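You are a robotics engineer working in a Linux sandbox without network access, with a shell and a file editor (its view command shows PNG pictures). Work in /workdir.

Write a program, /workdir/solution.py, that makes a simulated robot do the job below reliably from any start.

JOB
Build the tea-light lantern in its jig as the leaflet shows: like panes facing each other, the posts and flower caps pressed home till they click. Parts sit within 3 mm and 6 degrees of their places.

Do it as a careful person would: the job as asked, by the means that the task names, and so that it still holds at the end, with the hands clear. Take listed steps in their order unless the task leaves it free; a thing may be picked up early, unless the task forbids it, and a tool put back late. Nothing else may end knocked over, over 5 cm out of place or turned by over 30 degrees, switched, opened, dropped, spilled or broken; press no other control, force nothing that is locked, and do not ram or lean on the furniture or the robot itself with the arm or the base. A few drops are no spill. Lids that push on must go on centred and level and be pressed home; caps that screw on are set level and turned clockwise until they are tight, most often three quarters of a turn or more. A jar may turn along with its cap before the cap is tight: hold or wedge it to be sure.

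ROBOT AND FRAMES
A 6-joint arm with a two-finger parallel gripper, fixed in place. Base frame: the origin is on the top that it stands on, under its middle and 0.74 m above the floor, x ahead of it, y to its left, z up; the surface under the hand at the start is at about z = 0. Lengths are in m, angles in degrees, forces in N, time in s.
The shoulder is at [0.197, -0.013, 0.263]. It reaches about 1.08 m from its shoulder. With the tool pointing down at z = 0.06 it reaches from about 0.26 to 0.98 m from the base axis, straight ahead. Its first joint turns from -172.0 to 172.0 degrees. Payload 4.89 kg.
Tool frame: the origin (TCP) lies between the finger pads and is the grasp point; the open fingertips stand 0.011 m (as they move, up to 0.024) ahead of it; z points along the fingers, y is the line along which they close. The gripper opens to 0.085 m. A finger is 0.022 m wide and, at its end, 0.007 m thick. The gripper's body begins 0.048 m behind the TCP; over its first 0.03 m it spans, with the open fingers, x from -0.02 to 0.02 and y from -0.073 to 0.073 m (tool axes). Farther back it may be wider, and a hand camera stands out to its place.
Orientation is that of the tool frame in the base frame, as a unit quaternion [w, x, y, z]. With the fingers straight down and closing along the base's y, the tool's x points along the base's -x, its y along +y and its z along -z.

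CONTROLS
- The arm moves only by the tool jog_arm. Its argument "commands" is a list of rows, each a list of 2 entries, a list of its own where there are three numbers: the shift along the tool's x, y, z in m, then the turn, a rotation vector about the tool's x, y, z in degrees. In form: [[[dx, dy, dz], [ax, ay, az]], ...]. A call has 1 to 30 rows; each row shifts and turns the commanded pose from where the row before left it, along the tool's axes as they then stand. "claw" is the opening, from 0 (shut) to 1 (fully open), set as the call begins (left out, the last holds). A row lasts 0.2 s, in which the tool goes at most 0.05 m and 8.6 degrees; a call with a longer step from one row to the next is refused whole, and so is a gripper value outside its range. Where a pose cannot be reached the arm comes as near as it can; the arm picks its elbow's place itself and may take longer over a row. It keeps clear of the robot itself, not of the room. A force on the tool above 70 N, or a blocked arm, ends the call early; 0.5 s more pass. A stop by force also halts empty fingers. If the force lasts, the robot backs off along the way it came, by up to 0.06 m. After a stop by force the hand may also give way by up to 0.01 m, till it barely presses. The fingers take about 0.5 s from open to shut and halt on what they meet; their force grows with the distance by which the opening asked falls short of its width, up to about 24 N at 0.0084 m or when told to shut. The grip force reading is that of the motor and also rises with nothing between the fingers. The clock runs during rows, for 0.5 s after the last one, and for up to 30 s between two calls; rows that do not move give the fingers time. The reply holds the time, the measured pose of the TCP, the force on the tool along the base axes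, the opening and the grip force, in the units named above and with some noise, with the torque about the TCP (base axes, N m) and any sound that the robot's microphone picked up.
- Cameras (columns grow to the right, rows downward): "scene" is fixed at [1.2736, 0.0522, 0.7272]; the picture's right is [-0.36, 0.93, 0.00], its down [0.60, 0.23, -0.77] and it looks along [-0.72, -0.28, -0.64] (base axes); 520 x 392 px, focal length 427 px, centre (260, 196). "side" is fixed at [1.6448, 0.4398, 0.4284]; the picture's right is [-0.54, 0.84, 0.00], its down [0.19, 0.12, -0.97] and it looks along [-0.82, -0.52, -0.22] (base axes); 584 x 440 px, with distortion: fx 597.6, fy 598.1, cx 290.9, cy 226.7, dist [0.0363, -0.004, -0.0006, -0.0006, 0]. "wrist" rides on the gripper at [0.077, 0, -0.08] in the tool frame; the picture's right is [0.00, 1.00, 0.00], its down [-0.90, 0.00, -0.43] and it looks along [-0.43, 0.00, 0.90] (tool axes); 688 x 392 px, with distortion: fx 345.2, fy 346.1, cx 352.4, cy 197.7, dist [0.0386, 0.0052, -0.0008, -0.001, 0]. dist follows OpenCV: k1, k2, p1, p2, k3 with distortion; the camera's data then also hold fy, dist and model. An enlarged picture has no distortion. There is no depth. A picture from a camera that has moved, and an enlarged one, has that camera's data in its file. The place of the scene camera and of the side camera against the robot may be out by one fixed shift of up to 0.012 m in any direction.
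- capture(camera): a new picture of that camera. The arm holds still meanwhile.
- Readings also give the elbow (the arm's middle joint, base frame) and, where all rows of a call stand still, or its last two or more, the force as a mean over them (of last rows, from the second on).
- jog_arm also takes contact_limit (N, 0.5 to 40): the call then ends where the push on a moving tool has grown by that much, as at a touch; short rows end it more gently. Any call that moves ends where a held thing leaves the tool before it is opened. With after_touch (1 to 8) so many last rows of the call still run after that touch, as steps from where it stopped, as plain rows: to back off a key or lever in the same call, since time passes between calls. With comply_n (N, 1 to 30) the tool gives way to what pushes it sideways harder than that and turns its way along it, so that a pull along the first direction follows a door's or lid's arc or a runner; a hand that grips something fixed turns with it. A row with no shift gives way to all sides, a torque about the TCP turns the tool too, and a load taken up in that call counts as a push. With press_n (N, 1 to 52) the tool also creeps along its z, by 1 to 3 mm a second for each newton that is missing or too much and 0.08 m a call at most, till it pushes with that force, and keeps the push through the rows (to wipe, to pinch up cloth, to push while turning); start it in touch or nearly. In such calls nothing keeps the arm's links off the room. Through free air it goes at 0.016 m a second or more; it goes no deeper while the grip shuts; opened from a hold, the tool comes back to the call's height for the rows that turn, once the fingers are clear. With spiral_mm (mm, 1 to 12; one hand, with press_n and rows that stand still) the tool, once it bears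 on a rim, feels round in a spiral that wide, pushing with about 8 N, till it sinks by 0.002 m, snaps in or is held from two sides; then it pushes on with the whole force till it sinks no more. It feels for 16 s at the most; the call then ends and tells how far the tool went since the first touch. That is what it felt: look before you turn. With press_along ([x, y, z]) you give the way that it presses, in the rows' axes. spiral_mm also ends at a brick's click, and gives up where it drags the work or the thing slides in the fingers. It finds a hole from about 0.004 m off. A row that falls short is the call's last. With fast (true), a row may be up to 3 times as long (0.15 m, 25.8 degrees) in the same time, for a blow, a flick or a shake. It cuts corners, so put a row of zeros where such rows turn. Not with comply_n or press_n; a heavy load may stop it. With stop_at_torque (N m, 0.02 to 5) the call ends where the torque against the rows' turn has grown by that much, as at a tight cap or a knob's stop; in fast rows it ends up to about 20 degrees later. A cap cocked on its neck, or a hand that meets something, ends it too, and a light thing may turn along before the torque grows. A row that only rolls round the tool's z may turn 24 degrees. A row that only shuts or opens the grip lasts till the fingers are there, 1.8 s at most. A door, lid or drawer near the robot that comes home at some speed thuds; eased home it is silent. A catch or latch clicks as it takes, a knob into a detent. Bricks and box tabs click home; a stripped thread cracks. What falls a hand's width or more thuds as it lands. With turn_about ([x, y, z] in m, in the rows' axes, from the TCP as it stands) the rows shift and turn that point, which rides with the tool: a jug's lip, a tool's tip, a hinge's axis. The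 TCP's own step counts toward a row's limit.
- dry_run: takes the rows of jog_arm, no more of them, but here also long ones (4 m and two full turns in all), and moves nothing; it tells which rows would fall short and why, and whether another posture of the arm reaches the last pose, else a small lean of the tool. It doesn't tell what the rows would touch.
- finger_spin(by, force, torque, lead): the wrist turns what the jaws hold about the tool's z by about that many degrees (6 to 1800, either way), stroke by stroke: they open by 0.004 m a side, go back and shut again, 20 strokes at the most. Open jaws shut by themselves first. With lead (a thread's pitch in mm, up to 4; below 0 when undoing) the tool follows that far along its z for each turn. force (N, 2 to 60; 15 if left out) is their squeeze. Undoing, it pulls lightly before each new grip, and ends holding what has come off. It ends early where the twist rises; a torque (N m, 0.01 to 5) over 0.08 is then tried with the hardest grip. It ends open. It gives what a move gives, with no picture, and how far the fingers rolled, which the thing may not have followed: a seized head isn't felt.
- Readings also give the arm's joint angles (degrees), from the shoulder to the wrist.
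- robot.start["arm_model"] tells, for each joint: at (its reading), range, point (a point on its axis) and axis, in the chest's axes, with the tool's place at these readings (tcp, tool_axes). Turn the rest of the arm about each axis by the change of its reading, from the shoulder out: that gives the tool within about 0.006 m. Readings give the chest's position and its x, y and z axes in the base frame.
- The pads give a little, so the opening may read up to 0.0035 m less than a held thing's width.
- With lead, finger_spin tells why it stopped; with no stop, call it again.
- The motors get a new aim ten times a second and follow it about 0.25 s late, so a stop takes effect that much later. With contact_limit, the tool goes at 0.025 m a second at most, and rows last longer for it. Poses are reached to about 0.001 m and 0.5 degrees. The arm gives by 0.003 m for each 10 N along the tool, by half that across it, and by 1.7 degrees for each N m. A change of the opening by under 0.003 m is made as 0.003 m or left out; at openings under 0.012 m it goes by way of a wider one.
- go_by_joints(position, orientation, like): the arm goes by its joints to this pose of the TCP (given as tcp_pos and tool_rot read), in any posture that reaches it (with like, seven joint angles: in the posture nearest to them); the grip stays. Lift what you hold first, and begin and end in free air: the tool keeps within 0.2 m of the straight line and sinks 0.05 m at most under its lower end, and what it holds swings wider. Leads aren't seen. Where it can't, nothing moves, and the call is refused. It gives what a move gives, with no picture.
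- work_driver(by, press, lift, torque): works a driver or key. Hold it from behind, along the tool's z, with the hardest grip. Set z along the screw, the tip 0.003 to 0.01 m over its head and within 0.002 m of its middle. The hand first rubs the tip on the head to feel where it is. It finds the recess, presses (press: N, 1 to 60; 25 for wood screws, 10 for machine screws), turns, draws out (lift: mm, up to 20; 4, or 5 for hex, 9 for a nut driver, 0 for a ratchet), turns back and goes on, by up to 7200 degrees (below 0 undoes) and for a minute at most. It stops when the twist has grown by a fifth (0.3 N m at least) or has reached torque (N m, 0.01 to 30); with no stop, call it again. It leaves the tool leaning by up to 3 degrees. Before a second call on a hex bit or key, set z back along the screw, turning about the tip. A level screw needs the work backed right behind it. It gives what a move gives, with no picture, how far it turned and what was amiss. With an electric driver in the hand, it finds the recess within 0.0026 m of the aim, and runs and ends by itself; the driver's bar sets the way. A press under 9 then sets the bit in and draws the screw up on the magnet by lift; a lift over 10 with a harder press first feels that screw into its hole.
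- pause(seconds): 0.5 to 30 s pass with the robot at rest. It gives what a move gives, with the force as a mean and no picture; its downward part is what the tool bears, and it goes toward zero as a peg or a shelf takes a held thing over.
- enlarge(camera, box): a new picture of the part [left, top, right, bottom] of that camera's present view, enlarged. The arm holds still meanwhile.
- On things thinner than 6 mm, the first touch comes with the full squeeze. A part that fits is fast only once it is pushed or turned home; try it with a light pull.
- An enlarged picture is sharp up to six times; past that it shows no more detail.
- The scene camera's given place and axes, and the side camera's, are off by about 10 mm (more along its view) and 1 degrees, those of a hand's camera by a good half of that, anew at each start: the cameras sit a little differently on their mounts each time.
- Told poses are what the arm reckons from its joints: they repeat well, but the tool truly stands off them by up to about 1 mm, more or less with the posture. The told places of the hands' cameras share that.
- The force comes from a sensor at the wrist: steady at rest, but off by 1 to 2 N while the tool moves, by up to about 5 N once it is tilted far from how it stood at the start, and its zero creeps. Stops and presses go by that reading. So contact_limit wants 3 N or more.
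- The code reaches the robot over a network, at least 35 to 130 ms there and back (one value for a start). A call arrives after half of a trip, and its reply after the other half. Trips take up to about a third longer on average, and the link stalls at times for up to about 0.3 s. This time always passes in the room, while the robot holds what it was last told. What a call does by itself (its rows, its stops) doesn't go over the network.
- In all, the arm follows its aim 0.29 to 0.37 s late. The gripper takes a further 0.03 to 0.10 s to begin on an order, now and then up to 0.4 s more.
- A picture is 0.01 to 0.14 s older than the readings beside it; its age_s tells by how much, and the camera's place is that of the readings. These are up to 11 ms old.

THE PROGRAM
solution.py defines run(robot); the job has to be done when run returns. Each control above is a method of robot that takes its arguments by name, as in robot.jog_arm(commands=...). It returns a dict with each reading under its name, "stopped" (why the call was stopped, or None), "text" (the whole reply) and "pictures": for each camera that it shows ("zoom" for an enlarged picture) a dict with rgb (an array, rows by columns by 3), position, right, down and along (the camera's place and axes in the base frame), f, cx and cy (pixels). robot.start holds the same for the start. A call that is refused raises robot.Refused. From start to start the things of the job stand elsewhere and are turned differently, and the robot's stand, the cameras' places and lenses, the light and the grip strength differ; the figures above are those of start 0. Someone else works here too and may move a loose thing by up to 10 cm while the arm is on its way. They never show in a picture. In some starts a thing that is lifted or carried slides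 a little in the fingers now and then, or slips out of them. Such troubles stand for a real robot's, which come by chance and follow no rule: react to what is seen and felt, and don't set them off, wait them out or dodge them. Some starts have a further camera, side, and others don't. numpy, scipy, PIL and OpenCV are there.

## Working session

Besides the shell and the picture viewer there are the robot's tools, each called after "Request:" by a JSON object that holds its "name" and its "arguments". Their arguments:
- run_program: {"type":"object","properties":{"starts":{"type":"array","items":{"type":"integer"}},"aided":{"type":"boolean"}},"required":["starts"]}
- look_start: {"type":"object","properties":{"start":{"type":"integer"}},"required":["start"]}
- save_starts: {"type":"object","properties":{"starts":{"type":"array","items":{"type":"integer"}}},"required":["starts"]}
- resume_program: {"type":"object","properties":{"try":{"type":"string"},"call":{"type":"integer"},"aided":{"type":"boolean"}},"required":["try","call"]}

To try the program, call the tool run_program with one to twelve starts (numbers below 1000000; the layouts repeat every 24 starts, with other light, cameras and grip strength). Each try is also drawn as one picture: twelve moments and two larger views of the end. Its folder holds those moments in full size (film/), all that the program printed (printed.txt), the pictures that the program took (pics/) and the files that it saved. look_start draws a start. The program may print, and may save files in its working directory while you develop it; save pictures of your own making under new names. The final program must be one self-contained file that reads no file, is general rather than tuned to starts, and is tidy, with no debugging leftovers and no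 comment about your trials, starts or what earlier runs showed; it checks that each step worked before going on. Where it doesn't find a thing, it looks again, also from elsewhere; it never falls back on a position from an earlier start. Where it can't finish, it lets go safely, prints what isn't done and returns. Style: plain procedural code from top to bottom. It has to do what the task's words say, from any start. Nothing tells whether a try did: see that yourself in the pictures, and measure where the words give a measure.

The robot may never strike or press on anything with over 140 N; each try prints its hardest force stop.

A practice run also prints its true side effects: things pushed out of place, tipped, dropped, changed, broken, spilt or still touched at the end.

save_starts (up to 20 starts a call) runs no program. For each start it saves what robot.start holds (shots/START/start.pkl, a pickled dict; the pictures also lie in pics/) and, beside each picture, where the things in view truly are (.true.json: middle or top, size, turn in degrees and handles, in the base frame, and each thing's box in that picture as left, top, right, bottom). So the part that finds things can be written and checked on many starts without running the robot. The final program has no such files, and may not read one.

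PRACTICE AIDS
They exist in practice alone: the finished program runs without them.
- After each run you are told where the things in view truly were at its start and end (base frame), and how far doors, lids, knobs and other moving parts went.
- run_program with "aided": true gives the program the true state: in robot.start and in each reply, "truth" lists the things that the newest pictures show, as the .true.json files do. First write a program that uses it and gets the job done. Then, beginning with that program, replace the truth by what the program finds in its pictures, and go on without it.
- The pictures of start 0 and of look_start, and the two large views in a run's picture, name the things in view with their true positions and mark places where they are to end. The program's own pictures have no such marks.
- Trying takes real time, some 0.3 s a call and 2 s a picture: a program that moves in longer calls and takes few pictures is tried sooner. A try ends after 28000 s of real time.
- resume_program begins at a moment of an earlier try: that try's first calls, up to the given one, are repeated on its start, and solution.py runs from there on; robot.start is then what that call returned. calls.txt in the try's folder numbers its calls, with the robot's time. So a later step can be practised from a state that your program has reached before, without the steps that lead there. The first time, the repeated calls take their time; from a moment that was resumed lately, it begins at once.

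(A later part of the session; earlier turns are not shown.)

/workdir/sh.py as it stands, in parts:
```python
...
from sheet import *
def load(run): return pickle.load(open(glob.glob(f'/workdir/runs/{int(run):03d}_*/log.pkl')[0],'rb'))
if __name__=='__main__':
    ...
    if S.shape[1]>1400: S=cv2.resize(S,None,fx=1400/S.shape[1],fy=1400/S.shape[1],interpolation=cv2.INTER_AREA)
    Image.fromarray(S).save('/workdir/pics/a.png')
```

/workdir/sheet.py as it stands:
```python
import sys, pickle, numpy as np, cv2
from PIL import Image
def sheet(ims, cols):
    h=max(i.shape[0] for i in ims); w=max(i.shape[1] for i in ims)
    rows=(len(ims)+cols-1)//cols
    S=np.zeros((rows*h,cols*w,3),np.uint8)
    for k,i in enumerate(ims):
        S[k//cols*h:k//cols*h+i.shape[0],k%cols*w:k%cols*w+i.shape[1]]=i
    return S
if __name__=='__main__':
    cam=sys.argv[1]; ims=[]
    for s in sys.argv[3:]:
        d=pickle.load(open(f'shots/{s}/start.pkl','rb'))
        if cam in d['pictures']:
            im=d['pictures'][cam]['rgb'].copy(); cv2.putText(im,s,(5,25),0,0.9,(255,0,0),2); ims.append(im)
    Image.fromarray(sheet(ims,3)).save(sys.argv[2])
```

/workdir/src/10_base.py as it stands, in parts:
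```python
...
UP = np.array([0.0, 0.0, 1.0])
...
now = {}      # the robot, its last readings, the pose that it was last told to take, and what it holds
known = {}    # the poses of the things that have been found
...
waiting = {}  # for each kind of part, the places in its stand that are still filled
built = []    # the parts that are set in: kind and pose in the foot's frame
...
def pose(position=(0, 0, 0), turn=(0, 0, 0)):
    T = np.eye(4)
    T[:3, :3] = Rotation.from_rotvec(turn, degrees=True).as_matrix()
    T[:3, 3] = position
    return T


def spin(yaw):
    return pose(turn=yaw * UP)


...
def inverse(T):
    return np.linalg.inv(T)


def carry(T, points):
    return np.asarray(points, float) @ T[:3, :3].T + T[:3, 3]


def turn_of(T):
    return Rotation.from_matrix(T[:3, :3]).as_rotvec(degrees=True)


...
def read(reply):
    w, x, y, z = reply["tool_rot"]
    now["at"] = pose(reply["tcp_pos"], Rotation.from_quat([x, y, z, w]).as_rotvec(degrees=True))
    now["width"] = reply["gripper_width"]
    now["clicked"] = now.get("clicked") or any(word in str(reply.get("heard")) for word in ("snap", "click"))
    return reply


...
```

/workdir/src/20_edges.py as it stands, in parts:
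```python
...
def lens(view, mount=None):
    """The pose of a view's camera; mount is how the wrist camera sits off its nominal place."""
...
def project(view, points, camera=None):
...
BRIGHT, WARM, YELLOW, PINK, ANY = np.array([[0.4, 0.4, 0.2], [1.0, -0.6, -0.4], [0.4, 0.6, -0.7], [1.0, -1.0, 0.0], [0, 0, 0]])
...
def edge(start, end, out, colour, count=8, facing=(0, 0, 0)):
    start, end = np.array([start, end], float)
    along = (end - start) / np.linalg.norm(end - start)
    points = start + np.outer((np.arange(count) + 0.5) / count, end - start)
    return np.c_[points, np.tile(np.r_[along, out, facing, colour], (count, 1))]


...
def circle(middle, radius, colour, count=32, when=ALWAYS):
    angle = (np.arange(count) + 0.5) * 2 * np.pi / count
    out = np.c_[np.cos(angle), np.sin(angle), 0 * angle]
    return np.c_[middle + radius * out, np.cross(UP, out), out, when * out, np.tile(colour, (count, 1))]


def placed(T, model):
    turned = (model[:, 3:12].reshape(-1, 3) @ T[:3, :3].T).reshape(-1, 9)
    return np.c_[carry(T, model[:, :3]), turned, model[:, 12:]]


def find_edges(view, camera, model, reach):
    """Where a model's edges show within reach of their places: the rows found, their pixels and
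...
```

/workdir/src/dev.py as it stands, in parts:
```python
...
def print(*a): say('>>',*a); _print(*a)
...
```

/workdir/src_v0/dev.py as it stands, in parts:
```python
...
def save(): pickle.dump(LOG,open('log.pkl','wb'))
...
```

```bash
    return [("wood " + colours, np.vstack([top * UP, outline(half_x - 0.012, half_y - 0.012, top)])),
            (colours, copies(points, waiting[name])), ("wood", outline(half_x - 0.004, half_y - 0.004, top)),
            ("table", outline(half_x + 0.010, half_y + 0.010, top / 2))], 360


def lantern_edges():
    """The edges that show the foot's pose at the present stage."""
    kinds = [kind for kind, _ in built]
    if "roof frame" in kinds:
        return placed(built[kinds.index("roof frame")][1], ROOF_EDGES)
    return np.vstack([RING_EDGES] + [placed(pose(corner + FOOT_TOP * UP), RIB_EDGES) if k < kinds.count("post")
                                     else placed(pose(corner), SOCKET_EDGES) for k, corner in enumerate(CORNERS)])
E
cat > src/40_plan.py <<'E'


# ---------------------------------------------------------------- choosing poses and ways

def posture(T):
    """For a tool pose: the first and last joints, the stretch from shoulder to wrist, and the arm's links as balls."""
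    wrist = T[:3, 3] - TOOL_LENGTH * T[:3, 2]
    x, y, _ = wrist - AXIS
    swing = np.arctan2(y, x) - np.arcsin(min(1.0, SIDE_OFFSET / np.hypot(x, y)))
    out, left = np.array([np.cos(swing), np.sin(swing), 0]), np.array([-np.sin(swing), np.cos(swing), 0])
    link = np.cross(T[:3, 2], left)
    link /= np.linalg.norm(link)
    knuckle = wrist - WRIST_LINK * link
    ahead, above = (knuckle - AXIS) @ out, knuckle[2] - SHOULDER_Z
    stretch = np.hypot(ahead, above) * np.sign(ahead)
    roll = np.arctan2(np.cross(link, -T[:3, 0]) @ T[:3, 2], -link @ T[:3, 0])
    bend = np.arccos(np.clip((stretch ** 2 + UPPER_ARM ** 2 - FOREARM ** 2) / (2 * stretch * UPPER_ARM), -1, 1))
    rise = np.arctan2(above, ahead) + bend
    elbow = AXIS + SHOULDER_Z * UP + UPPER_ARM * (np.cos(rise) * out + np.sin(rise) * UP)
    links = np.vstack([wrist, knuckle, np.linspace(knuckle - SIDE_OFFSET * left, elbow, 5), elbow + SIDE_OFFSET * left])
    return np.degrees(swing), np.degrees(roll), stretch, np.c_[links, np.full(len(links), 0.06)]


def hand_balls(opening, load=None):
    """Fingers, gripper, camera and any held part (kind, pose) as balls in the tool frame: x, y, z, radius."""
    finger = [(0.007, 0.0035, 0.004, 0.004), (0.007, 0.004, 0.012, 0.004), (0.005, 0.006, 0.021, 0.006),
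              (0.005, 0.007, 0.032, 0.007), (0.004, 0.016, 0.052, 0.015)]
    balls = [(x * sx, (opening / 2 + y) * sy, fingertip(opening) - back, radius)
             for x, y, back, radius in finger for sx in (-1, 1) for sy in (-1, 1)]
    balls += [(0, (0.04 + opening / 6) * sy, -0.06, 0.022) for sy in (-1, 1)]
    balls += [(0, 0, -back, 0.042) for back in (0.09, 0.13, 0.17)] + [(0.078, 0, -0.093, 0.03)]
    if load:
        half_x, half_y, bottom, top = PARTS[load[0]]["size"]
        corners = carry(load[1], grid(np.linspace(-half_x, half_x, 5), np.linspace(-half_y, half_y, 5), [bottom, top]))
        balls += np.c_[corners, np.zeros(len(corners))].tolist()
    return np.array(balls)


def obstacles(but=None):
    """What stands on the table as boxes (inverse poses, half sizes), leaving out a part at this pose."""
    boxes = [(np.eye(4), (3, 3, -1, 0)), (pose((0, -0.05, 0)), (0.135, 0.19, 0, 0.1))]
    parts = [(kind, known["foot"] @ seat) for kind, seat in built]
    for name, T in known.items():
        if name == "foot":
            boxes += [(T, (0.095, 0.095, 0, 0.009)), (T, (0.08, 0.08, 0, FOOT_TOP))]
        elif name == "leaflet":
            boxes += [(T @ SHEET @ pose((0, 0.15, 0)), (0.225, 0.16, -0.02, 0.008)), (T @ pose((0, 0.14, 0)), (0.22, 0.06, 0, 0.14))]
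        else:
            parts += [(name, T @ pose(slot)) for slot in waiting[name]]
            if name in STANDS:
                boxes.append((T, (*STANDS[name][:2], 0, STANDS[name][2])))
    boxes += [(T, PARTS[kind]["size"]) for kind, T in parts if but is None or gap(T, but) > 0.001]
    return (np.array([inverse(raised(T, 0) @ pose((low + high) / 2 * UP)) for T, (_, _, low, high) in boxes]),
            np.array([(x, y, (high - low) / 2) for _, (x, y, low, high) in boxes]))


def room(T, balls, boxes):
    """The distance from each box to the hand and the arm at a tool pose."""
    balls = np.vstack([np.c_[carry(T, balls[:, :3]), balls[:, 3]], posture(T)[3]])
    frames, halves = boxes
    local = balls[:, :3] @ frames[:, :3, :3].transpose(0, 2, 1) + frames[:, None, :3, 3]
    outside = np.abs(local) - halves[:, None]
    return (np.linalg.norm(np.maximum(outside, 0), axis=2) + np.minimum(outside.max(2), 0) - balls[:, 3]).min(1)


def strain(T):
    """What a tool pose costs for being near the arm's limits; infinite if it is out of reach."""
    _, roll, stretch, _ = posture(T)
    if not (0.17 < stretch < 0.808 and abs(roll) < 172):
        return np.inf
    return max(0, stretch - 0.77, 0.22 - stretch) * 50 + max(0, abs(roll) - 150) / 40


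def cost(T, balls, boxes):
    """What a tool pose costs for strain, for crowding, and for the wrist's turn from where it is now."""
    total = strain(T)
    if total < np.inf:
        distances = room(T, balls, boxes)
        total += np.inf if distances.min() < 0.0005 else 4 * np.sum(np.maximum(0, 1 - distances / 0.02) ** 2)
    return total + abs(posture(T)[1] - posture(now["aim"])[1]) / 400


def easiest(choices):
    """The choice (cost, ...) that costs least, without its cost."""
    best = min(choices, key=lambda choice: choice[0], default=[np.inf])
    if best[0] == np.inf:
        raise Trouble("the hand has no room or reach for it")
    return best[1:]


def within_reach(T):
    """The pose, drawn in or pushed out until the arm reaches it."""
    out = (T[:3, 3] - AXIS) * [1, 1, 0]
    for _ in range(20):
        stretch = posture(T)[2]
        if 0.17 < stretch < 0.808:
            break
        T = shifted(T, out / np.linalg.norm(out) * (0.01 if stretch < 0.5 else -0.01))
    return T


def arc(A, B):
    """A way round the base that keeps the last joint inside its range."""
    def terms(T):
        x, y, z = T[:3, 3] - AXIS
        heading = np.degrees(np.arctan2(-T[0, 1], T[1, 1]))
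        swing, roll, _, _ = posture(T)
        rest = turn_of(inverse(hand((0, 0, 0), heading)) @ T)
        return np.array([np.arctan2(y, x), np.hypot(x, y), z, swing - roll + wrap(heading - swing + roll), *rest])

    def between(k):
        bearing, radius, z, heading, *rest = a + (b - a) * k
        return hand(AXIS + [radius * np.cos(bearing), radius * np.sin(bearing), z], heading) @ pose(turn=rest)

    a, b = terms(A), terms(B)
    length = np.linalg.norm((b - a)[:3] * [max(a[1], b[1]), 1, 1])
    count = int(max(1, np.ceil(length / 0.04), np.ceil(np.linalg.norm((b - a)[3:]) / 8)))
    return [within_reach(between(k)) for k in np.arange(1, count + 1) / count]


def way_to(goal, balls):
    """The lowest way to a pose that keeps clear of everything; longer ways pass above all the parts."""
    start, boxes = now["aim"], obstacles()
    ends = [(T, room(T, balls, boxes), (carry(T, balls[:, :3])[:, 2] - balls[:, 3]).min()) for T in (start, goal)]
    far = np.hypot(*(goal - start)[:2, 3]) > 0.12
    for height in np.arange(0.17 if far else 0.05, 0.5, 0.04):
        A, B = (within_reach(raised(T, max(0, height - lowest))) for T, _, lowest in ends)
        way = line(start, A) + arc(A, B) + line(B, goal)
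        if all(np.all(room(T, balls, boxes) > np.minimum(0.025, np.minimum(*(free + 0.2 * gap(T, end) for end, free, _ in ends))) - 0.003)
               for T in way):
            return [T for before, T in zip([start] + way, way) if not np.allclose(before, T, atol=1e-5)]
    raise Trouble("there is no free way for the hand")


def travel(goal, opening=None):
    """Go to a pose through free air and come to rest there."""
    balls = hand_balls(max(now["width"], opening or 0), now["load"])
    if move(*way_to(goal, balls), rest=4, opening=opening) or gap(goal, now["at"]) > 0.012:
        raise Trouble("the arm did not get where it was sent")
E
cat > src/50_look.py <<'E'


# ---------------------------------------------------------------- looking for things

def wanted():
    return ["leaflet"] + ([] if built else ["foot"]) + [kind for kind in PARTS if len(waiting[kind])]


def guess(name):
    """Take a thing's rough place from a new picture of the scene camera."""
    if "scene" not in now:
        now["scene"] = view_of(now["robot"].capture(camera="scene")["pictures"]["scene"])
    T, score = search(now["scene"], *look_of(name), (0.45, 0), 1.0)
    if score > 0.5:
        known[name] = T
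    return score > 0.5


def viewpoint(target, distance, heading, tilt=0.0):
    T = hand((0, 0, 0), heading, tilt)
    return shifted(T, target - carry(T, LENS_AT + distance * LENS_AXES[:, 2]))


def look_at(target, distance, headings=range(0, 360, 20)):
    """Look down on a point and note all the things that show well; gives the picture."""
    balls, boxes = hand_balls(FULL_OPENING), obstacles()
    poses = [(viewpoint(target, distance, heading, tilt), tilt) for heading in headings for tilt in (-20, -10, 0, 15, 30)]
    travel(*easiest((cost(T, balls, boxes) + abs(tilt + 10) / 40, T) for T, tilt in poses), FULL_OPENING)
    view = snap()
    now.pop("scene", None)
    for name in wanted():
        look, period = look_of(name)
        points = np.vstack([points for _, points in look])
        if name in known and in_picture(view, project(view, carry(known[name], points))).mean() < 0.5:
            continue
        T, score = search(view, look, period, *((known[name][:2, 3], 0.14) if name in known else (target, 0.5)))
        if score > 0.55 and in_picture(view, project(view, carry(T, points))).mean() > 0.8:
            known[name], seen_in[name] = T, view
    return view


def locate(name):
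    """Find a thing with the wrist camera: where it is believed to be, else where the scene camera
    shows it, else from places all over the table."""
    distance, centre = (0.55, (0, 0.06, 0.12)) if name == "leaflet" else (0.36, (0, 0, 0.03))
    for _ in range(2):
        if name in known or guess(name):
            if look_at(carry(known[name], centre), distance) is seen_in.get(name):
                return
            del known[name]
    for radius, bearing in grid([0.5, 0.8], [0, -35, -70, 35]):
        look_at(radius * spin(bearing)[:3, 0], 0.5)
        if name in known and look_at(carry(known[name], centre), distance) is seen_in.get(name):
            return
        known.pop(name, None)
    raise Trouble(f"the {name} was not found")


def calibrate():
    """Find the foot's exact pose, and how the wrist camera sits on its mount, from views all round."""
    foot, views = known["foot"], []
    out = np.degrees(np.arctan2(foot[1, 3], foot[0, 3]))
    for heading, aside, distance in ((90, 0, 0.28), (90, 0, 0.17), (0, -0.1, 0.27), (0, 0.1, 0.27), (0, 0, 0.17), (-90, 0, 0.17), (-90, 0, 0.28)):
        T = viewpoint(carry(foot, FOOT_TOP * UP) + aside * spin(out)[:3, 1], distance, out + heading)
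        if cost(T, hand_balls(FULL_OPENING), obstacles()) < 3:
            travel(T)
            views.append(snap(carry(foot, CORNERS + FOOT_TOP * UP), 0.025))
    foot, share, mount = fit(views, lantern_edges(), foot, "xyc", (0.008, 0.005, 0.003, 0.0015, 0.0008), now["mount"])
    if share < 0.5:
        raise Trouble("the foot could not be measured")
    known["foot"], now["mount"] = foot, mount


def survey():
    """Find everything, so that the hand can keep clear of it."""
    move(within_reach(raised(now["at"], max(0, 0.34 - now["at"][2, 3]))))
    for name in wanted():
        guess(name)
    locate("foot")
    calibrate()
    foot = known["foot"]
    seen_in.clear()
    for name in wanted():
        if name not in seen_in and name != "foot":
            locate(name)
    known["foot"] = foot
E
cat > src/60_job.py <<'E'


# ---------------------------------------------------------------- the steps

def grip_on(kind, side, tilt):
    """The tool's pose in a part's frame; a tilted finger holds a flat part with its lower corner."""
    part, lean = PARTS[kind], np.radians(tilt)
    corner = 0.012 * np.sin(lean) * (part["inset"] < 0.01)
    T = hand((0, side, 0), 0, tilt) @ pose((-corner, 0, part["inset"] - fingertip(part["width"])))
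    tips = hand_balls(part["width"])[:4]
    return raised(T, part["low"] - (carry(T, tips[:, :3])[:, 2] - tips[:, 3]).min())


def opening_for(kind):
    return PARTS[kind]["width"] + 0.014


def hover_for(kind):
    """How far over a grip the fingertips clear the part."""
    return PARTS[kind]["size"][3] - PARTS[kind]["low"] + 0.025


def ways_in(kind, seat, held):
    """Each way round that a held part can be set in: its cost, and the seat turned that way."""
    balls, boxes = hand_balls(opening_for(kind)), obstacles()
    turned = [seat @ spin(yaw) for yaw in range(0, 360, PARTS[kind]["turn"])]
    return [(cost(known["foot"] @ T @ inverse(held), balls, boxes), T) for T in turned]


def colour_at(slot):
    T = known["pane"] @ pose(slot)
    pixels = project(seen_in["pane"], carry(T, grid(np.linspace(-0.04, 0.04, 9), [0], [0.093])))
    columns, rows = np.rint(pixels[in_picture(seen_in["pane"], pixels)]).astype(int).T
    return max(("orange", "blue"), key=lambda colour: colour_maps(seen_in["pane"])[colour][rows, columns].sum())


def choose_grip(kind, colour, seat):
    """The easiest of the waiting parts: its number, its pose turned for the grip, and the grip."""
    part, balls = PARTS[kind], hand_balls(opening_for(kind))
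    places = [(number, known[kind] @ pose(slot)) for number, slot in enumerate(waiting[kind]) if not colour or colour_at(slot) == colour]
    choices = []
    for tilt in (0, -10, 10, -20, 20, -30, 30, -40, 40):
        if choices and min(choice[0] for choice in choices) < abs(tilt) / 8:
            break
        for side in part["sides"]:
            grip = grip_on(kind, side, tilt)
            later = min(choice[0] for choice in ways_in(kind, seat, inverse(grip))) / 4 + abs(tilt) / 8
            for number, place in places:
                boxes = obstacles(but=place)
                for T in (place @ spin(yaw) for yaw in range(0, 360, part["turn"])):
                    choices.append((later + cost(T @ grip, balls, boxes) + strain(raised(T @ grip, part["lift"])), number, T, grip))
    return easiest(choices)


def pick(kind, colour, seat):
    """Find a waiting part, measure it, grip it and lift it clear."""
    part = PARTS[kind]
    locate(kind)
    number, place, grip = choose_grip(kind, colour, seat)
    travel(raised(place @ grip, hover_for(kind)), opening_for(kind))
    free = "xy" if part["turn"] < 90 else "xyac" if kind == "pane" else "xyc"
    found, share = measure(part["edges"], place, free, grid([0, -0.002, 0.002], [0, -0.002, 0.002], [0]))
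    if share < 0.35:
        raise Trouble(f"the {kind} is not where it was seen")
    middle = carry(found, part["low"] * UP)
    grasp = pose((*middle[:2], place[2, 3]), np.degrees(np.arctan2(found[1, 0], found[0, 0])) * UP) @ grip
    now["aim"] = now["at"]
    move(raised(grasp, hover_for(kind) - 0.015))
    if move(grasp, step=0.005, contact_limit=5):
        raise Trouble(f"the fingers met something on their way to the {kind}")
    move(rest=1, opening=0)
    if abs(now["width"] - part["width"]) > min(0.004, part["width"] / 2):
        raise Trouble(f"the fingers did not close on the {kind}")
    now["load"], now["source"] = (kind, inverse(grip)), grasp
    move(raised(grasp, 0.025), step=0.01)
    move(raised(grasp, part["lift"]), step=0.03)
    waiting[kind] = np.delete(waiting[kind], number, 0)


def measure_load():
    """Measure how the part sits in the fingers, where it may have slid."""
    kind, held = now["load"]
    edges, believed = PARTS[kind]["edges"], now["at"] @ held
    free = "xyz" if PARTS[kind]["turn"] < 90 else "xyzabc"
    found, share = measure(edges, believed, free, grid([0, -0.003, 0.003], [0], [0, -0.003, 0.003, -0.006]))
    if share > 0.3:
        now["load"] = kind, inverse(now["at"]) @ found


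def measure_lantern():
    """Follow the foot through the play that it has in its jig."""
    foot, share = measure(lantern_edges(), known["foot"], "xyc")
    if share > 0.3 and gap(foot, known["foot"]) < 0.003:
        known["foot"] = foot


def set_in(seat):
    """Bring the held part over its seat and lower it in, feeling for the way if it lands on an edge."""
    kind, part = now["load"][0], PARTS[now["load"][0]]
    seat, = easiest(ways_in(kind, seat, now["load"][1]))

    def tool_at(height):
        return raised(known["foot"] @ seat @ inverse(now["load"][1]), height)

    def height():
        return (inverse(known["foot"] @ seat) @ now["at"] @ now["load"][1])[2, 3]

    for _ in range(3):
        travel(tool_at(part["entry"] + 0.032))
        measure_load()
        measure_lantern()
        now["aim"] = now["at"]
        move(tool_at(part["entry"] + 0.006), rest=3)
        now["aim"] = now["at"]
        move(tool_at(part["entry"] + 0.003), tool_at(-0.002), step=0.005, contact_limit=5)
        if height() > part["short"]:
            move(rest=5, press_n=8, spiral_mm=3, press_along=(-now["at"][2, :3]).tolist())
        if height() < part["short"]:
            now["load"] = None
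            move(rest=1, opening=opening_for(kind))
            move(raised(now["at"], hover_for(kind)), rest=4)
            return seat
        move(raised(now["at"], part["entry"] + 0.02 - height()), step=0.01)
    raise Trouble(f"the {kind} would not go in")


def check(kind, seat):
    """See that a part sits on its seat."""
    part, place = PARTS[kind], known["foot"] @ seat
    found, share = measure(part["edges"], place, "xy")
    if share < 0.25 or gap(found, place) > part["play"]:
        raise Trouble(f"the {kind} does not sit right")


def press_home(kind, seat):
    """Press on a part with the shut fingers until it clicks."""
    top = carry(known["foot"] @ seat, (PARTS[kind]["press"] + fingertip(0)) * UP)
    balls, boxes = hand_balls(0), obstacles(but=known["foot"] @ seat)
    heading = np.degrees(np.arctan2(-now["at"][0, 1], now["at"][1, 1]))
    T, = easiest((cost(T, balls, boxes), T) for T in (hand(top, heading + turn) for turn in range(0, 360, 30)))
    move(raised(T, 0.02), raised(T, 0.01), opening=0, rest=3)
    now["aim"] = now["at"]
    if move(raised(T, 0.005), raised(T, -0.004), step=0.004, contact_limit=4):
        for force in (20, 28, 36):
            move(rest=3, press_n=force)
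            if now["clicked"]:
                break
    move(raised(now["at"], 0.04))
    if not now["clicked"]:
        raise Trouble(f"the {kind} did not click home")


def back_off():
    """Open the empty fingers a little and rise clear."""
    move(rest=1, opening=now["width"] + 0.012)
    move(within_reach(raised(now["at"], np.clip(0.2 - now["at"][2, 3], 0.02, 0.07))))


def install(kind, colour, seat):
    for attempts_left in range(4, -1, -1):
        try:
            pick(kind, colour, seat)
            break
        except Trouble as trouble:
            print(f"{kind}: {trouble}")
            if not attempts_left:
                raise
            back_off()
    now["clicked"] = False
    turned = set_in(seat)
    built.append((kind, seat))
    check(kind, turned)
    if PARTS[kind]["press"]:
        press_home(kind, seat)


def run(robot):
    for table in (now, known, seen_in, waiting, built):
        table.clear()
    now.update(robot=robot, load=None, mount=np.eye(4))
    read(robot.start)
    now["aim"] = now["at"]
    waiting.update({kind: SLOTS.get(kind, np.zeros((1, 3))) for kind in PARTS})
    try:
        survey()
        for step in STEPS:
            install(*step)
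        print("The lantern is built.")
    except Trouble as trouble:
        print(f"Stopped: {trouble}.")
    back_off()
E
cat > src/dev.py <<'E'


# ================= dev only
import pickle, time as _time, traceback
LOG=[]; _T0=_time.process_time()
def ps(T): return f"{(T[:3,3]*1000).round(1).tolist()} {turn_of(T).round(1).tolist()}"
_read=read
def read(reply):
    now['reply']=reply
    if reply.get('heard') or (reply['stopped'] and 'changed by' not in reply['stopped']): say('  !',reply.get('heard'),(reply['stopped'] or '')[:90])
    k=[k for k in reply if 'reach' in k]
    if k: say('  !',k)
    return _read(reply)
def say(*a): LOG.append(dict(tag='say',text=' '.join(map(str,a)))); OUT.append(f"{now.get('reply',{}).get('time_s',0):5.0f} "+' '.join(map(str,a)))
OUT=[]
import sys as _sys
def caller(k=2):
    f=_sys._getframe(k); o=[]
    while f and len(o)<2:
        if f.f_code.co_name not in('measure','snap','<genexpr>','<lambda>'): o.append(f.f_code.co_name)
        f=f.f_back
    return o[0]
_snap=snap
def snap(around=None,margin=.008):
    v=_snap(around,margin); LOG.append(dict(tag=caller()+' '+now.get('kind',''),c=dict(v),mount=now['mount'],at=now['at'],load=now['load'],known=dict(known),waiting=dict(waiting),built=list(built),truth=now['reply'].get('truth'),t=now['reply']['time_s'])); return v
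_measure=measure
def measure(model,T,free,*a,**k):
    F,s,*rest=_measure(model,T,free,*a,**k); LOG[-1].update(model=model,T=T,free=free,found=F,share=s); n=sum('c' in e for e in LOG)-1
    say(f'  #{n}',caller(),ps(inverse(T)@F),f'{s:.2f}'); return (F,s,*rest)
_search=search
def search(view,look,period,near,radius,**k):
    T,s=_search(view,look,period,near,radius,**k); name=_sys._getframe(1).f_locals.get('name'); now.setdefault('sr',[]).append(f"{name[:4]} {s:.2f}"+(f" d{gap(T,known[name])*1000:.0f}" if name in known else '')); return T,s
_look_at=look_at
def look_at(*a,**k):
    if now.get('sr'): say('  guess',', '.join(now.pop('sr')))
    v=_look_at(*a,**k); say(f"  #{sum('c' in e for e in LOG)-1} look",', '.join(now.pop('sr',[]))); return v
_move=move
def move(*p,**k):
    r=_move(*p,**k)
    if ('contact_limit' in k or 'press_n' in k) and caller()!='pick' or r:
        h=''
        if now['load'] and 'seat' in now: d=inverse(known['foot']@now['seat'])@now['at']@now['load'][1]; h=(d[:3,3]*1000).round(1).tolist()
        say('  ',caller(),'spiral' if 'spiral_mm' in k else k.get('press_n','touch'),r,h,round(now['at'][2,3]*1000,1),now['reply']['ft_force'])
    return r
_choose=choose_grip
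def choose_grip(*a):
    n,T,g=_choose(*a); G=T@g; p=posture(G); say('  grip',n,(T[:2,3]*1000).round(),'tilt',round(np.degrees(np.arcsin(g[0,2]))),'roll',round(p[1]),'stretch',round(p[2],3),'room',(np.sort(room(G,hand_balls(opening_for(a[0])),obstacles(but=T)))[:3]*1000).round()); return n,T,g
_install=install
def install(kind,colour,seat):
    now['kind']=kind; now['seat']=seat; say(kind,colour); return _install(kind,colour,seat)
_calibrate=calibrate
def calibrate():
    _calibrate(); say('calibrated',ps(known['foot']),ps(now['mount']))
_print=print
def print(*a): say('>>',*a); _print(*a)
_run=run
def run(robot):
    try: _run(robot)
    except Exception: _print(traceback.format_exc()[-900:]); say(traceback.format_exc())
    finally:
        pickle.dump([e for e in LOG if 'c' in e],open('log.pkl','wb')); open('out.txt','w').write('\n'.join(OUT)+f'\ncpu {_time.process_time()-_T0:.0f}\n')
E
cat > mk.sh <<'E'
cd /workdir; cat src/[0-9]*.py src/dev.py > solution.py; python3 -m py_compile solution.py
E
bash mk.sh; wc solution.py
```

```text
  941  5914 46517 solution.py
```

Request:
{"name": "run_program", "arguments": {"starts": [4], "aided": true}}

```text
start 4: the program ran to its end; ended at 244 s after 146 calls; force stops 0; side effects: none; picture: runs/015_start4/film.png
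truly, at the start (base frame, m): brass cup middle [0.708, -0.192, 0.006], turned 113.0 degrees; pink tea light middle [0.751, -0.099, 0.008], turned 116.0 degrees; orange pane middle [0.34, -0.332, 0.054], turned -150.0 degrees; blue pane middle [0.241, -0.39, 0.054], turned -150.0 degrees; orange pane middle [0.27, -0.439, 0.054], turned -150.0 degrees; blue pane middle [0.369, -0.381, 0.054], turned -150.0 degrees; roof frame middle [0.783, -0.421, 0.011], turned 94.0 degrees; corner post middle [0.474, -0.085, 0.068], turned -155.0 degrees; corner post middle [0.424, -0.108, 0.068], turned -155.0 degrees; corner post middle [0.374, -0.131, 0.068], turned -155.0 degrees; corner post middle [0.324, -0.155, 0.068], turned -155.0 degrees; flower cap middle [0.965, -0.148, 0.026], turned 168.0 degrees; flower cap middle [0.955, -0.199, 0.026], turned -142.0 degrees; flower cap middle [0.944, -0.25, 0.026], turned -92.0 degrees; flower cap middle [0.933, -0.301, 0.026], turned -42.0 degrees; lantern foot middle [0.55, -0.285, 0.02], turned 180.0 degrees
truly, at the end (base frame, m): brass cup middle [0.55, -0.284, 0.033], turned -143.0 degrees; pink tea light middle [0.55, -0.285, 0.037], turned 102.0 degrees; orange pane middle [0.34, -0.332, 0.054], turned -150.0 degrees; blue pane middle [0.241, -0.39, 0.054], turned -150.0 degrees; orange pane middle [0.27, -0.439, 0.054], turned -150.0 degrees; blue pane middle [0.369, -0.381, 0.054], turned -150.0 degrees; roof frame middle [0.783, -0.421, 0.011], turned 94.0 degrees; corner post middle [0.502, -0.237, 0.075], turned -179.0 degrees; corner post middle [0.598, -0.237, 0.075], turned -180.0 degrees; corner post middle [0.502, -0.333, 0.075], turned 180.0 degrees; corner post middle [0.324, -0.155, 0.068], turned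 -154.0 degrees; flower cap middle [0.965, -0.148, 0.026], turned 168.0 degrees; flower cap middle [0.955, -0.199, 0.026], turned -142.0 degrees; flower cap middle [0.944, -0.25, 0.026], turned -92.0 degrees; flower cap middle [0.933, -0.301, 0.026], turned -42.0 degrees; post stand middle [0.399, -0.12, 0.01], turned -155.0 degrees
post: the part slipped out of the fingers
Stopped: the part slipped out of the fingers.
```

```bash
cd /workdir; R=$(ls -d runs/* | tail -1); cut -c1-170 $R/out.txt
```

```text
    1   guess leaf 0.85, foot 0.80, cup 0.94, tea  0.95, post 0.83, pane 0.61, roof 0.86, cap 0.84
    8   #0 look foot 0.85 d14, cup 0.94 d12, tea  0.00 d756, post 0.57 d179, roof 0.59 d9
   25 calibrated [550.2, -285.3, 0.0] [0.0, 0.0, -0.1] [4.9, -0.1, 5.1] [-0.1, 0.2, -0.5]
   28   #6 look leaf 0.92 d29, pane 0.65 d10, roof 0.69 d13
   32   #7 look foot 0.77 d3, cup 0.97 d7, tea  0.95 d10, post 0.60 d130, roof 0.66 d19, cap 0.68 d14
   36   #8 look foot 0.51 d3, cup 0.87 d4, post 0.53 d25, roof 0.89 d16
   36 cup 
   39   #9 look foot 0.73 d2, cup 0.97 d3, tea  0.94 d0, post 0.62 d4, roof 0.41 d102, cap 0.74 d0
   39   grip 0 [ 708. -193.] tilt 0 roll 92 stretch 0.563 room [ 5. 19. 25.]
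   43   #10 pick [-1.8, 0.0, 0.0] [0.0, 0.0, -0.0] 0.89
   54   #11 measure_load [0.3, 0.0, 0.4] [-0.0, -0.0, -0.0] 0.62
   54   #12 measure_lantern [-1.0, -1.3, 0.0] [0.0, 0.0, 1.5] 0.55
   58    set_in touch True [0.7, 0.4, 2.4] 53.2 [-0.6, 0.4, -0.1]
   60   #13 check [0.4, 0.6, 0.0] [0.0, 0.0, 0.0] 0.61
   60 tea light 
   64   #14 look tea  0.94 d1, roof 0.63 d4, cap 0.62 d5
   64   grip 0 [752. -99.] tilt 0 roll -34 stretch 0.586 room [ 9. 66. 94.]
   67   #15 pick [-0.1, 0.5, 0.0] [0.0, 0.0, 0.0] 1.00
   77   #16 measure_load [-0.0, 0.0, 0.4] [-0.0, -0.0, 0.0] 1.00
   77   #17 measure_lantern [-0.0, -0.3, 0.0] [0.0, 0.0, 0.2] 0.40
   80    set_in touch True [0.3, 0.3, 3.2] 61.2 [-0.7, 1.1, 1.1]
   83   #18 check [0.1, 0.2, 0.0] [0.0, 0.0, -0.0] 1.00
   83 post 
   86   #19 look post 0.53 d130, roof 0.78 d2
   86   guess post 0.83
   90   #20 look post 0.84 d9, pane 0.58 d7
   90   grip 0 [473. -88.] tilt 0 roll -55 stretch 0.312 room [33. 44. 62.]
   93   #21 pick [1.6, 2.0, 0.0] [0.0, 0.0, 0.4] 0.92
  100   ! None stopped in row 4: the held thing left the tool; the commanded pose is now the measured one
  100 >> post: the part slipped out of the fingers
  105   #22 look post 0.85 d2
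  105   grip 2 [ 423. -109.] tilt 0 roll -63 stretch 0.268 room [33. 33. 44.]
  107   #23 pick [1.3, 0.0, 0.0] [0.0, 0.0, -0.5] 0.93
  119   #24 measure_load [-1.3, 0.4, -4.4] [0.1, 1.5, -0.2] 0.84
  119   #25 measure_lantern [0.2, -0.1, 0.0] [0.0, 0.0, -0.2] 0.75
  122    set_in touch True [0.4, -0.6, 10.1] 126.2 [-0.7, 0.5, 0.6]
  126   ! None stopped in row 5: it sank and bears again, or is held from two sides; the commanded pose i
  126    set_in spiral True [0.2, -0.5, 0.5] 116.6 [-1.0, 0.4, 0.1]
  128   #26 check [0.7, -0.8, 0.0] [0.0, 0.0, 0.0] 0.88
  132    press_home touch True  159.4 [-0.3, 0.6, 1.2]
  133   ! snap 
  133    press_home 20 False  157.7 [-0.3, 2.0, 15.9]
  134 post 
  137   #27 look post 0.84 d1, pane 0.57 d7
  137   grip 2 [473. -87.] tilt 0 roll -55 stretch 0.311 room [44. 62. 75.]
  140   #28 pick [1.4, 1.1, 0.0] [0.0, 0.0, -0.3] 0.96
  151   #29 measure_load [-1.2, 0.3, 2.5] [0.3, 1.8, -0.5] 0.86
  151   #30 measure_lantern [-0.1, -0.4, 0.0] [0.0, 0.0, -0.2] 0.71
  154    set_in touch True [-0.8, 0.1, 12.0] 121.2 [-0.1, 0.7, -1.1]
  172    set_in spiral False [-1.5, 0.7, 0.6] 109.8 [-1.8, -3.1, 9.0]
  176   #31 check [-0.2, -0.2, 0.0] [0.0, 0.0, -0.0] 0.83
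  179    press_home touch True  159.2 [-0.2, 0.7, 1.7]
  180   ! snap 
  180    press_home 20 False  157.9 [-3.2, 2.7, 17.7]
  181 post 
  184   #32 look post 0.89 d1, pane 0.57 d7
  184   grip 1 [ 373. -135.] tilt 0 roll -71 stretch 0.23 room [33. 62. 82.]
  186   #33 pick [2.2, 2.2, 0.0] [0.0, 0.0, -0.4] 0.94
  198   #34 measure_load [-0.4, 0.3, 2.1] [0.3, 1.7, -0.1] 0.78
  198   #35 measure_lantern [-0.4, 0.0, 0.0] [0.0, 0.0, 0.5] 0.62
  201    set_in touch True [0.4, 0.6, 12.4] 121.9 [0.0, 1.5, -0.3]
  220    set_in spiral False [-0.6, 1.1, 0.7] 110.2 [-2.5, -2.3, 6.2]
  223   #36 check [1.0, 0.4, 0.0] [0.0, 0.0, 0.0] 0.86
  226    press_home touch True  159.2 [-0.5, 0.8, 0.8]
  228   ! snap 
  228    press_home 20 False  157.8 [-3.7, 4.3, 19.3]
  228 post 
  231   #37 look post 0.89 d2
  231   grip 0 [ 324. -157.] tilt -10 roll -73 stretch 0.222 room [ 62.  82. 112.]
  234   #38 pick [1.1, 1.2, 0.0] [0.0, 0.0, -0.1] 0.97
  242   ! thud stopped in row 1: the held thing left the tool; the commanded pose is now the measured one
  242 >> Stopped: the part slipped out of the fingers.
cpu 12
```

```bash
cd /workdir; cat > off.py <<'E'
import glob,sys,pickle
exec(''.join(open(f).read() for f in sorted(glob.glob('/workdir/src/[0-9]*.py'))))
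from sheet import sheet
from PIL import Image
def load(run): return pickle.load(open(glob.glob(f'/workdir/runs/{int(run):03d}_*/log.pkl')[0],'rb'))
def ps(T): return f"{(T[:3,3]*1000).round(2).tolist()} {turn_of(T).round(2).tolist()}"
def use(e):
    now['mount']=e['mount']; now['at']=now['aim']=e['at']; known.clear(); known.update(e['known']); waiting.update(e['waiting']); built[:]=e['built']; return e['c']
def draw(v,T,E,k=1,col=(0,255,0),im=None):
    if im is None: im=cv2.resize(v['rgb'],None,fx=k,fy=k,interpolation=cv2.INTER_CUBIC)
    if E.shape[1]>12: E=placed(T,E); P=E[:,:3]; P=P[np.sum(E[:,9:12]*(lens(v)[:3,3]-P),1)>=0]
    else: P=carry(T,E)
    for x,y in (project(v,P)+.5)*k-.5:
        if abs(x)<1e4 and abs(y)<1e4: cv2.circle(im,(int(round(x*16)),int(round(y*16))),14,col,-1,cv2.LINE_AA,4)
    return im
def show(ims,cols=2,w=1400):
    S=sheet(ims,cols)
    if S.shape[1]>w: S=cv2.resize(S,None,fx=w/S.shape[1],fy=w/S.shape[1],interpolation=cv2.INTER_AREA)
    Image.fromarray(S).save('/workdir/pics/a.png')
def dims(V,make,p0,T,free='xyc',reaches=(.002,.001,.0007)):
    p=np.array(p0,float); ax=['xyzabc'.index(c) for c in free]
    for reach in reaches:
        F=[find_edges(v,lens(v),placed(T,make(*p)),reach) for v in V]
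        def mv(x):
            c=np.zeros(6); c[ax]=x[:len(ax)]; return T@pose(c[:3]/1000,c[3:]),p+x[len(ax):]/1000
        def f(x):
            M,q=mv(x); E=make(*q)
            return np.concatenate([np.sum((project(v,carry(M,E[r,:3]))-px)*a,1)/sc*1000 for v,(r,px,a,sc,_) in zip(V,F)]+[.01*x])
        r=least_squares(f,np.zeros(len(ax)+len(p)),loss='cauchy',f_scale=.2); T,p=mv(r.x)
    return T,(p*1000).round(2),np.mean(abs(r.fun)<.3).round(2)
def pic(e,tag=''):
    v=use(e); im=draw(v,e['found'],e['model']) if 'found' in e else v['rgb'].copy()
    cv2.putText(im,f"{tag} {e['tag']}",(5,20),0,0.6,(255,0,0),2); return im
if __name__=='__main__':
    ims=[]; cols=int(sys.argv[1])
    for a in sys.argv[2:]:
        if ':' in a: r,a=a.split(':'); L=load(r)
        ims.append(pic(L[int(a)],f'{r}:{a}'))
    show(ims,cols)
E
python3 off.py 3 15:0 1 2 3 4 5 6 7 9 11 12 13 19 20 21
```

```text
(no output)
```

View /workdir/pics/a.png

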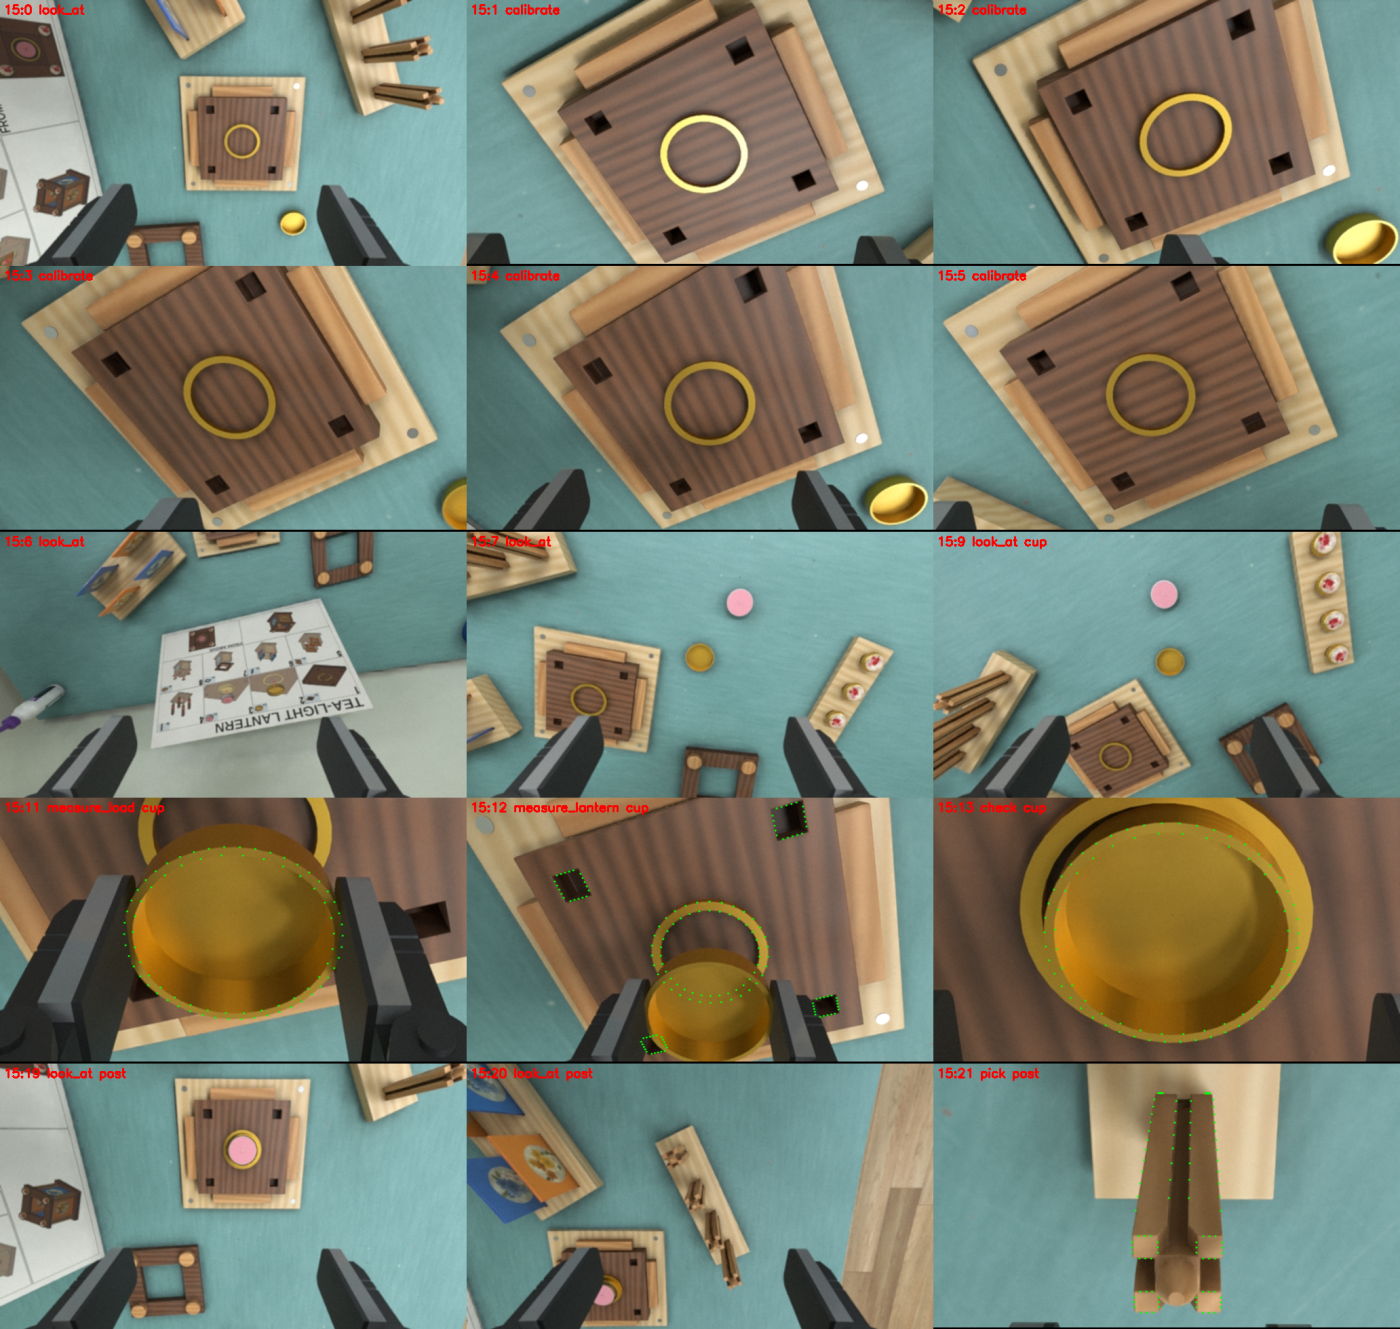

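```bash
cd /workdir; python3 off.py 2 15:24 29 30 31
```

```text
(no output)
```

View /workdir/pics/a.png

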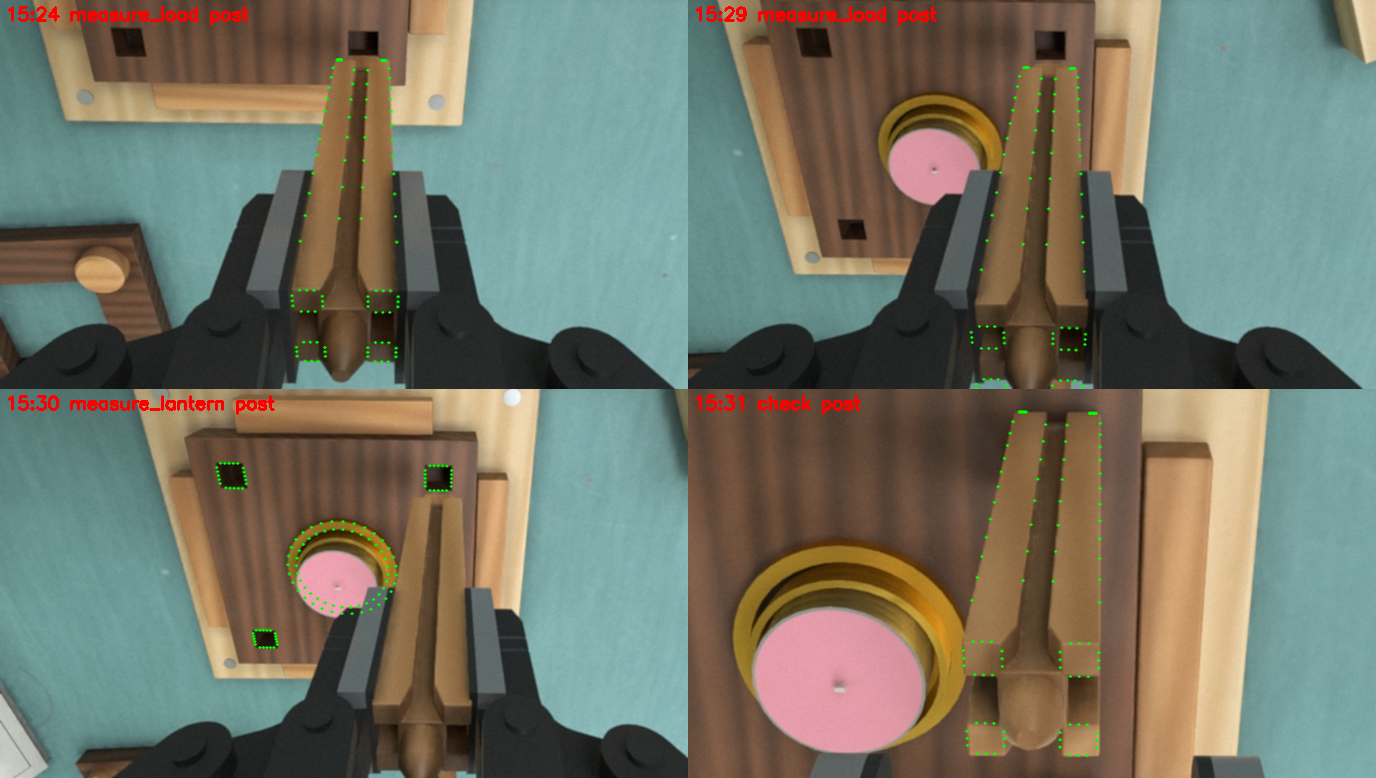

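```bash
cd /workdir; cat > t8.py <<'E'
from off import *
L=load(15)
def post(a,b,h,g,fz,hw):
    rib=[edge((a,b+.0005,h),(a,a-.0005,h),(1,0,0),ANY,3),edge((b,b+.0005,h),(b,a-.0005,h),(-1,0,0),BRIGHT,3)]
    face=[edge((hw,hw,0.003),(hw,hw,.09),(0,1,0),ANY,12,(1,0,0)),edge((hw,g,0.003),(hw,g,.085),(0,-1,0),BRIGHT,8,(1,0,0)),edge((hw,g,fz),(hw,b,h),(0,-1,0),BRIGHT,5,(1,0,0)),edge((hw,.0066,0),(hw,.0082,0),-UP,ANY,8,(1,0,0))]
    E=np.vstack(rib+face); M=np.diag([1.,-1,1,1]); E=np.vstack([E,placed(M,E)])
    return np.vstack([placed(spin(y),E) for y in range(0,360,90)])
ims=[]
for i in (21,23,28,33,26,31,36):
    e=L[i]; v=use(e); T,p,s=dims([v],post,(.009,.00385,.098,.0022,.09,.009),e['found'],'xyc',(.001,.0007)); print(i,ps(inverse(e['found'])@T),p,s); ims.append(draw(v,T,post(*p/1000)))
show(ims[:2]+ims[-2:])
for i in (24,29,34):
    e=L[i]; use(e); t=[t for t in e['truth'] if t['name']=='corner post' and t['centre'][2]>.09]; print(i,t and (t[0]['centre'],t[0]['yaw'],t[0]['tilt']),carry(e['T'],[0,0,.0475]).round(4),carry(e['found'],[0,0,.0475]).round(4))
E
python3 t8.py
```

```text
21 [0.16, 0.02, 0.0] [0.0, 0.0, -0.06] [ 9.01  3.95 97.64  2.13 92.91  8.95] 0.96
23 [0.17, -0.0, 0.0] [0.0, 0.0, -0.0] [ 8.99  3.94 97.6   2.16 94.02  8.94] 0.94
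28 [0.16, 0.01, 0.0] [0.0, 0.0, -0.05] [ 9.01  3.96 97.64  2.19 93.4   8.96] 0.99
33 [0.11, 0.02, 0.0] [0.0, 0.0, 0.06] [ 9.    3.95 97.7   2.11 93.61  8.93] 0.97
26 [0.05, 0.01, 0.0] [0.0, 0.0, -0.11] [ 9.1   3.91 97.98  2.18 93.77  9.07] 0.98
31 [0.08, 0.15, 0.0] [0.0, 0.0, 0.99] [ 9.08  3.92 98.06  2.17 93.75  9.12] 0.92
36 [-0.05, -0.07, 0.0] [0.0, 0.0, -0.77] [ 9.1   3.93 98.12  2.15 93.62  9.09] 0.96
24 ([0.598, -0.237, 0.115], -180.0, 1) [ 0.5986 -0.2368  0.1187] [ 0.5986 -0.2366  0.1143]
29 ([0.502, -0.237, 0.119], 180.0, 0) [ 0.5026 -0.2372  0.118 ] [ 0.5029 -0.2371  0.1205]
34 ([0.503, -0.334, 0.119], 180.0, 0) [ 0.5027 -0.3339  0.1185] [ 0.5036 -0.3339  0.1206]
```

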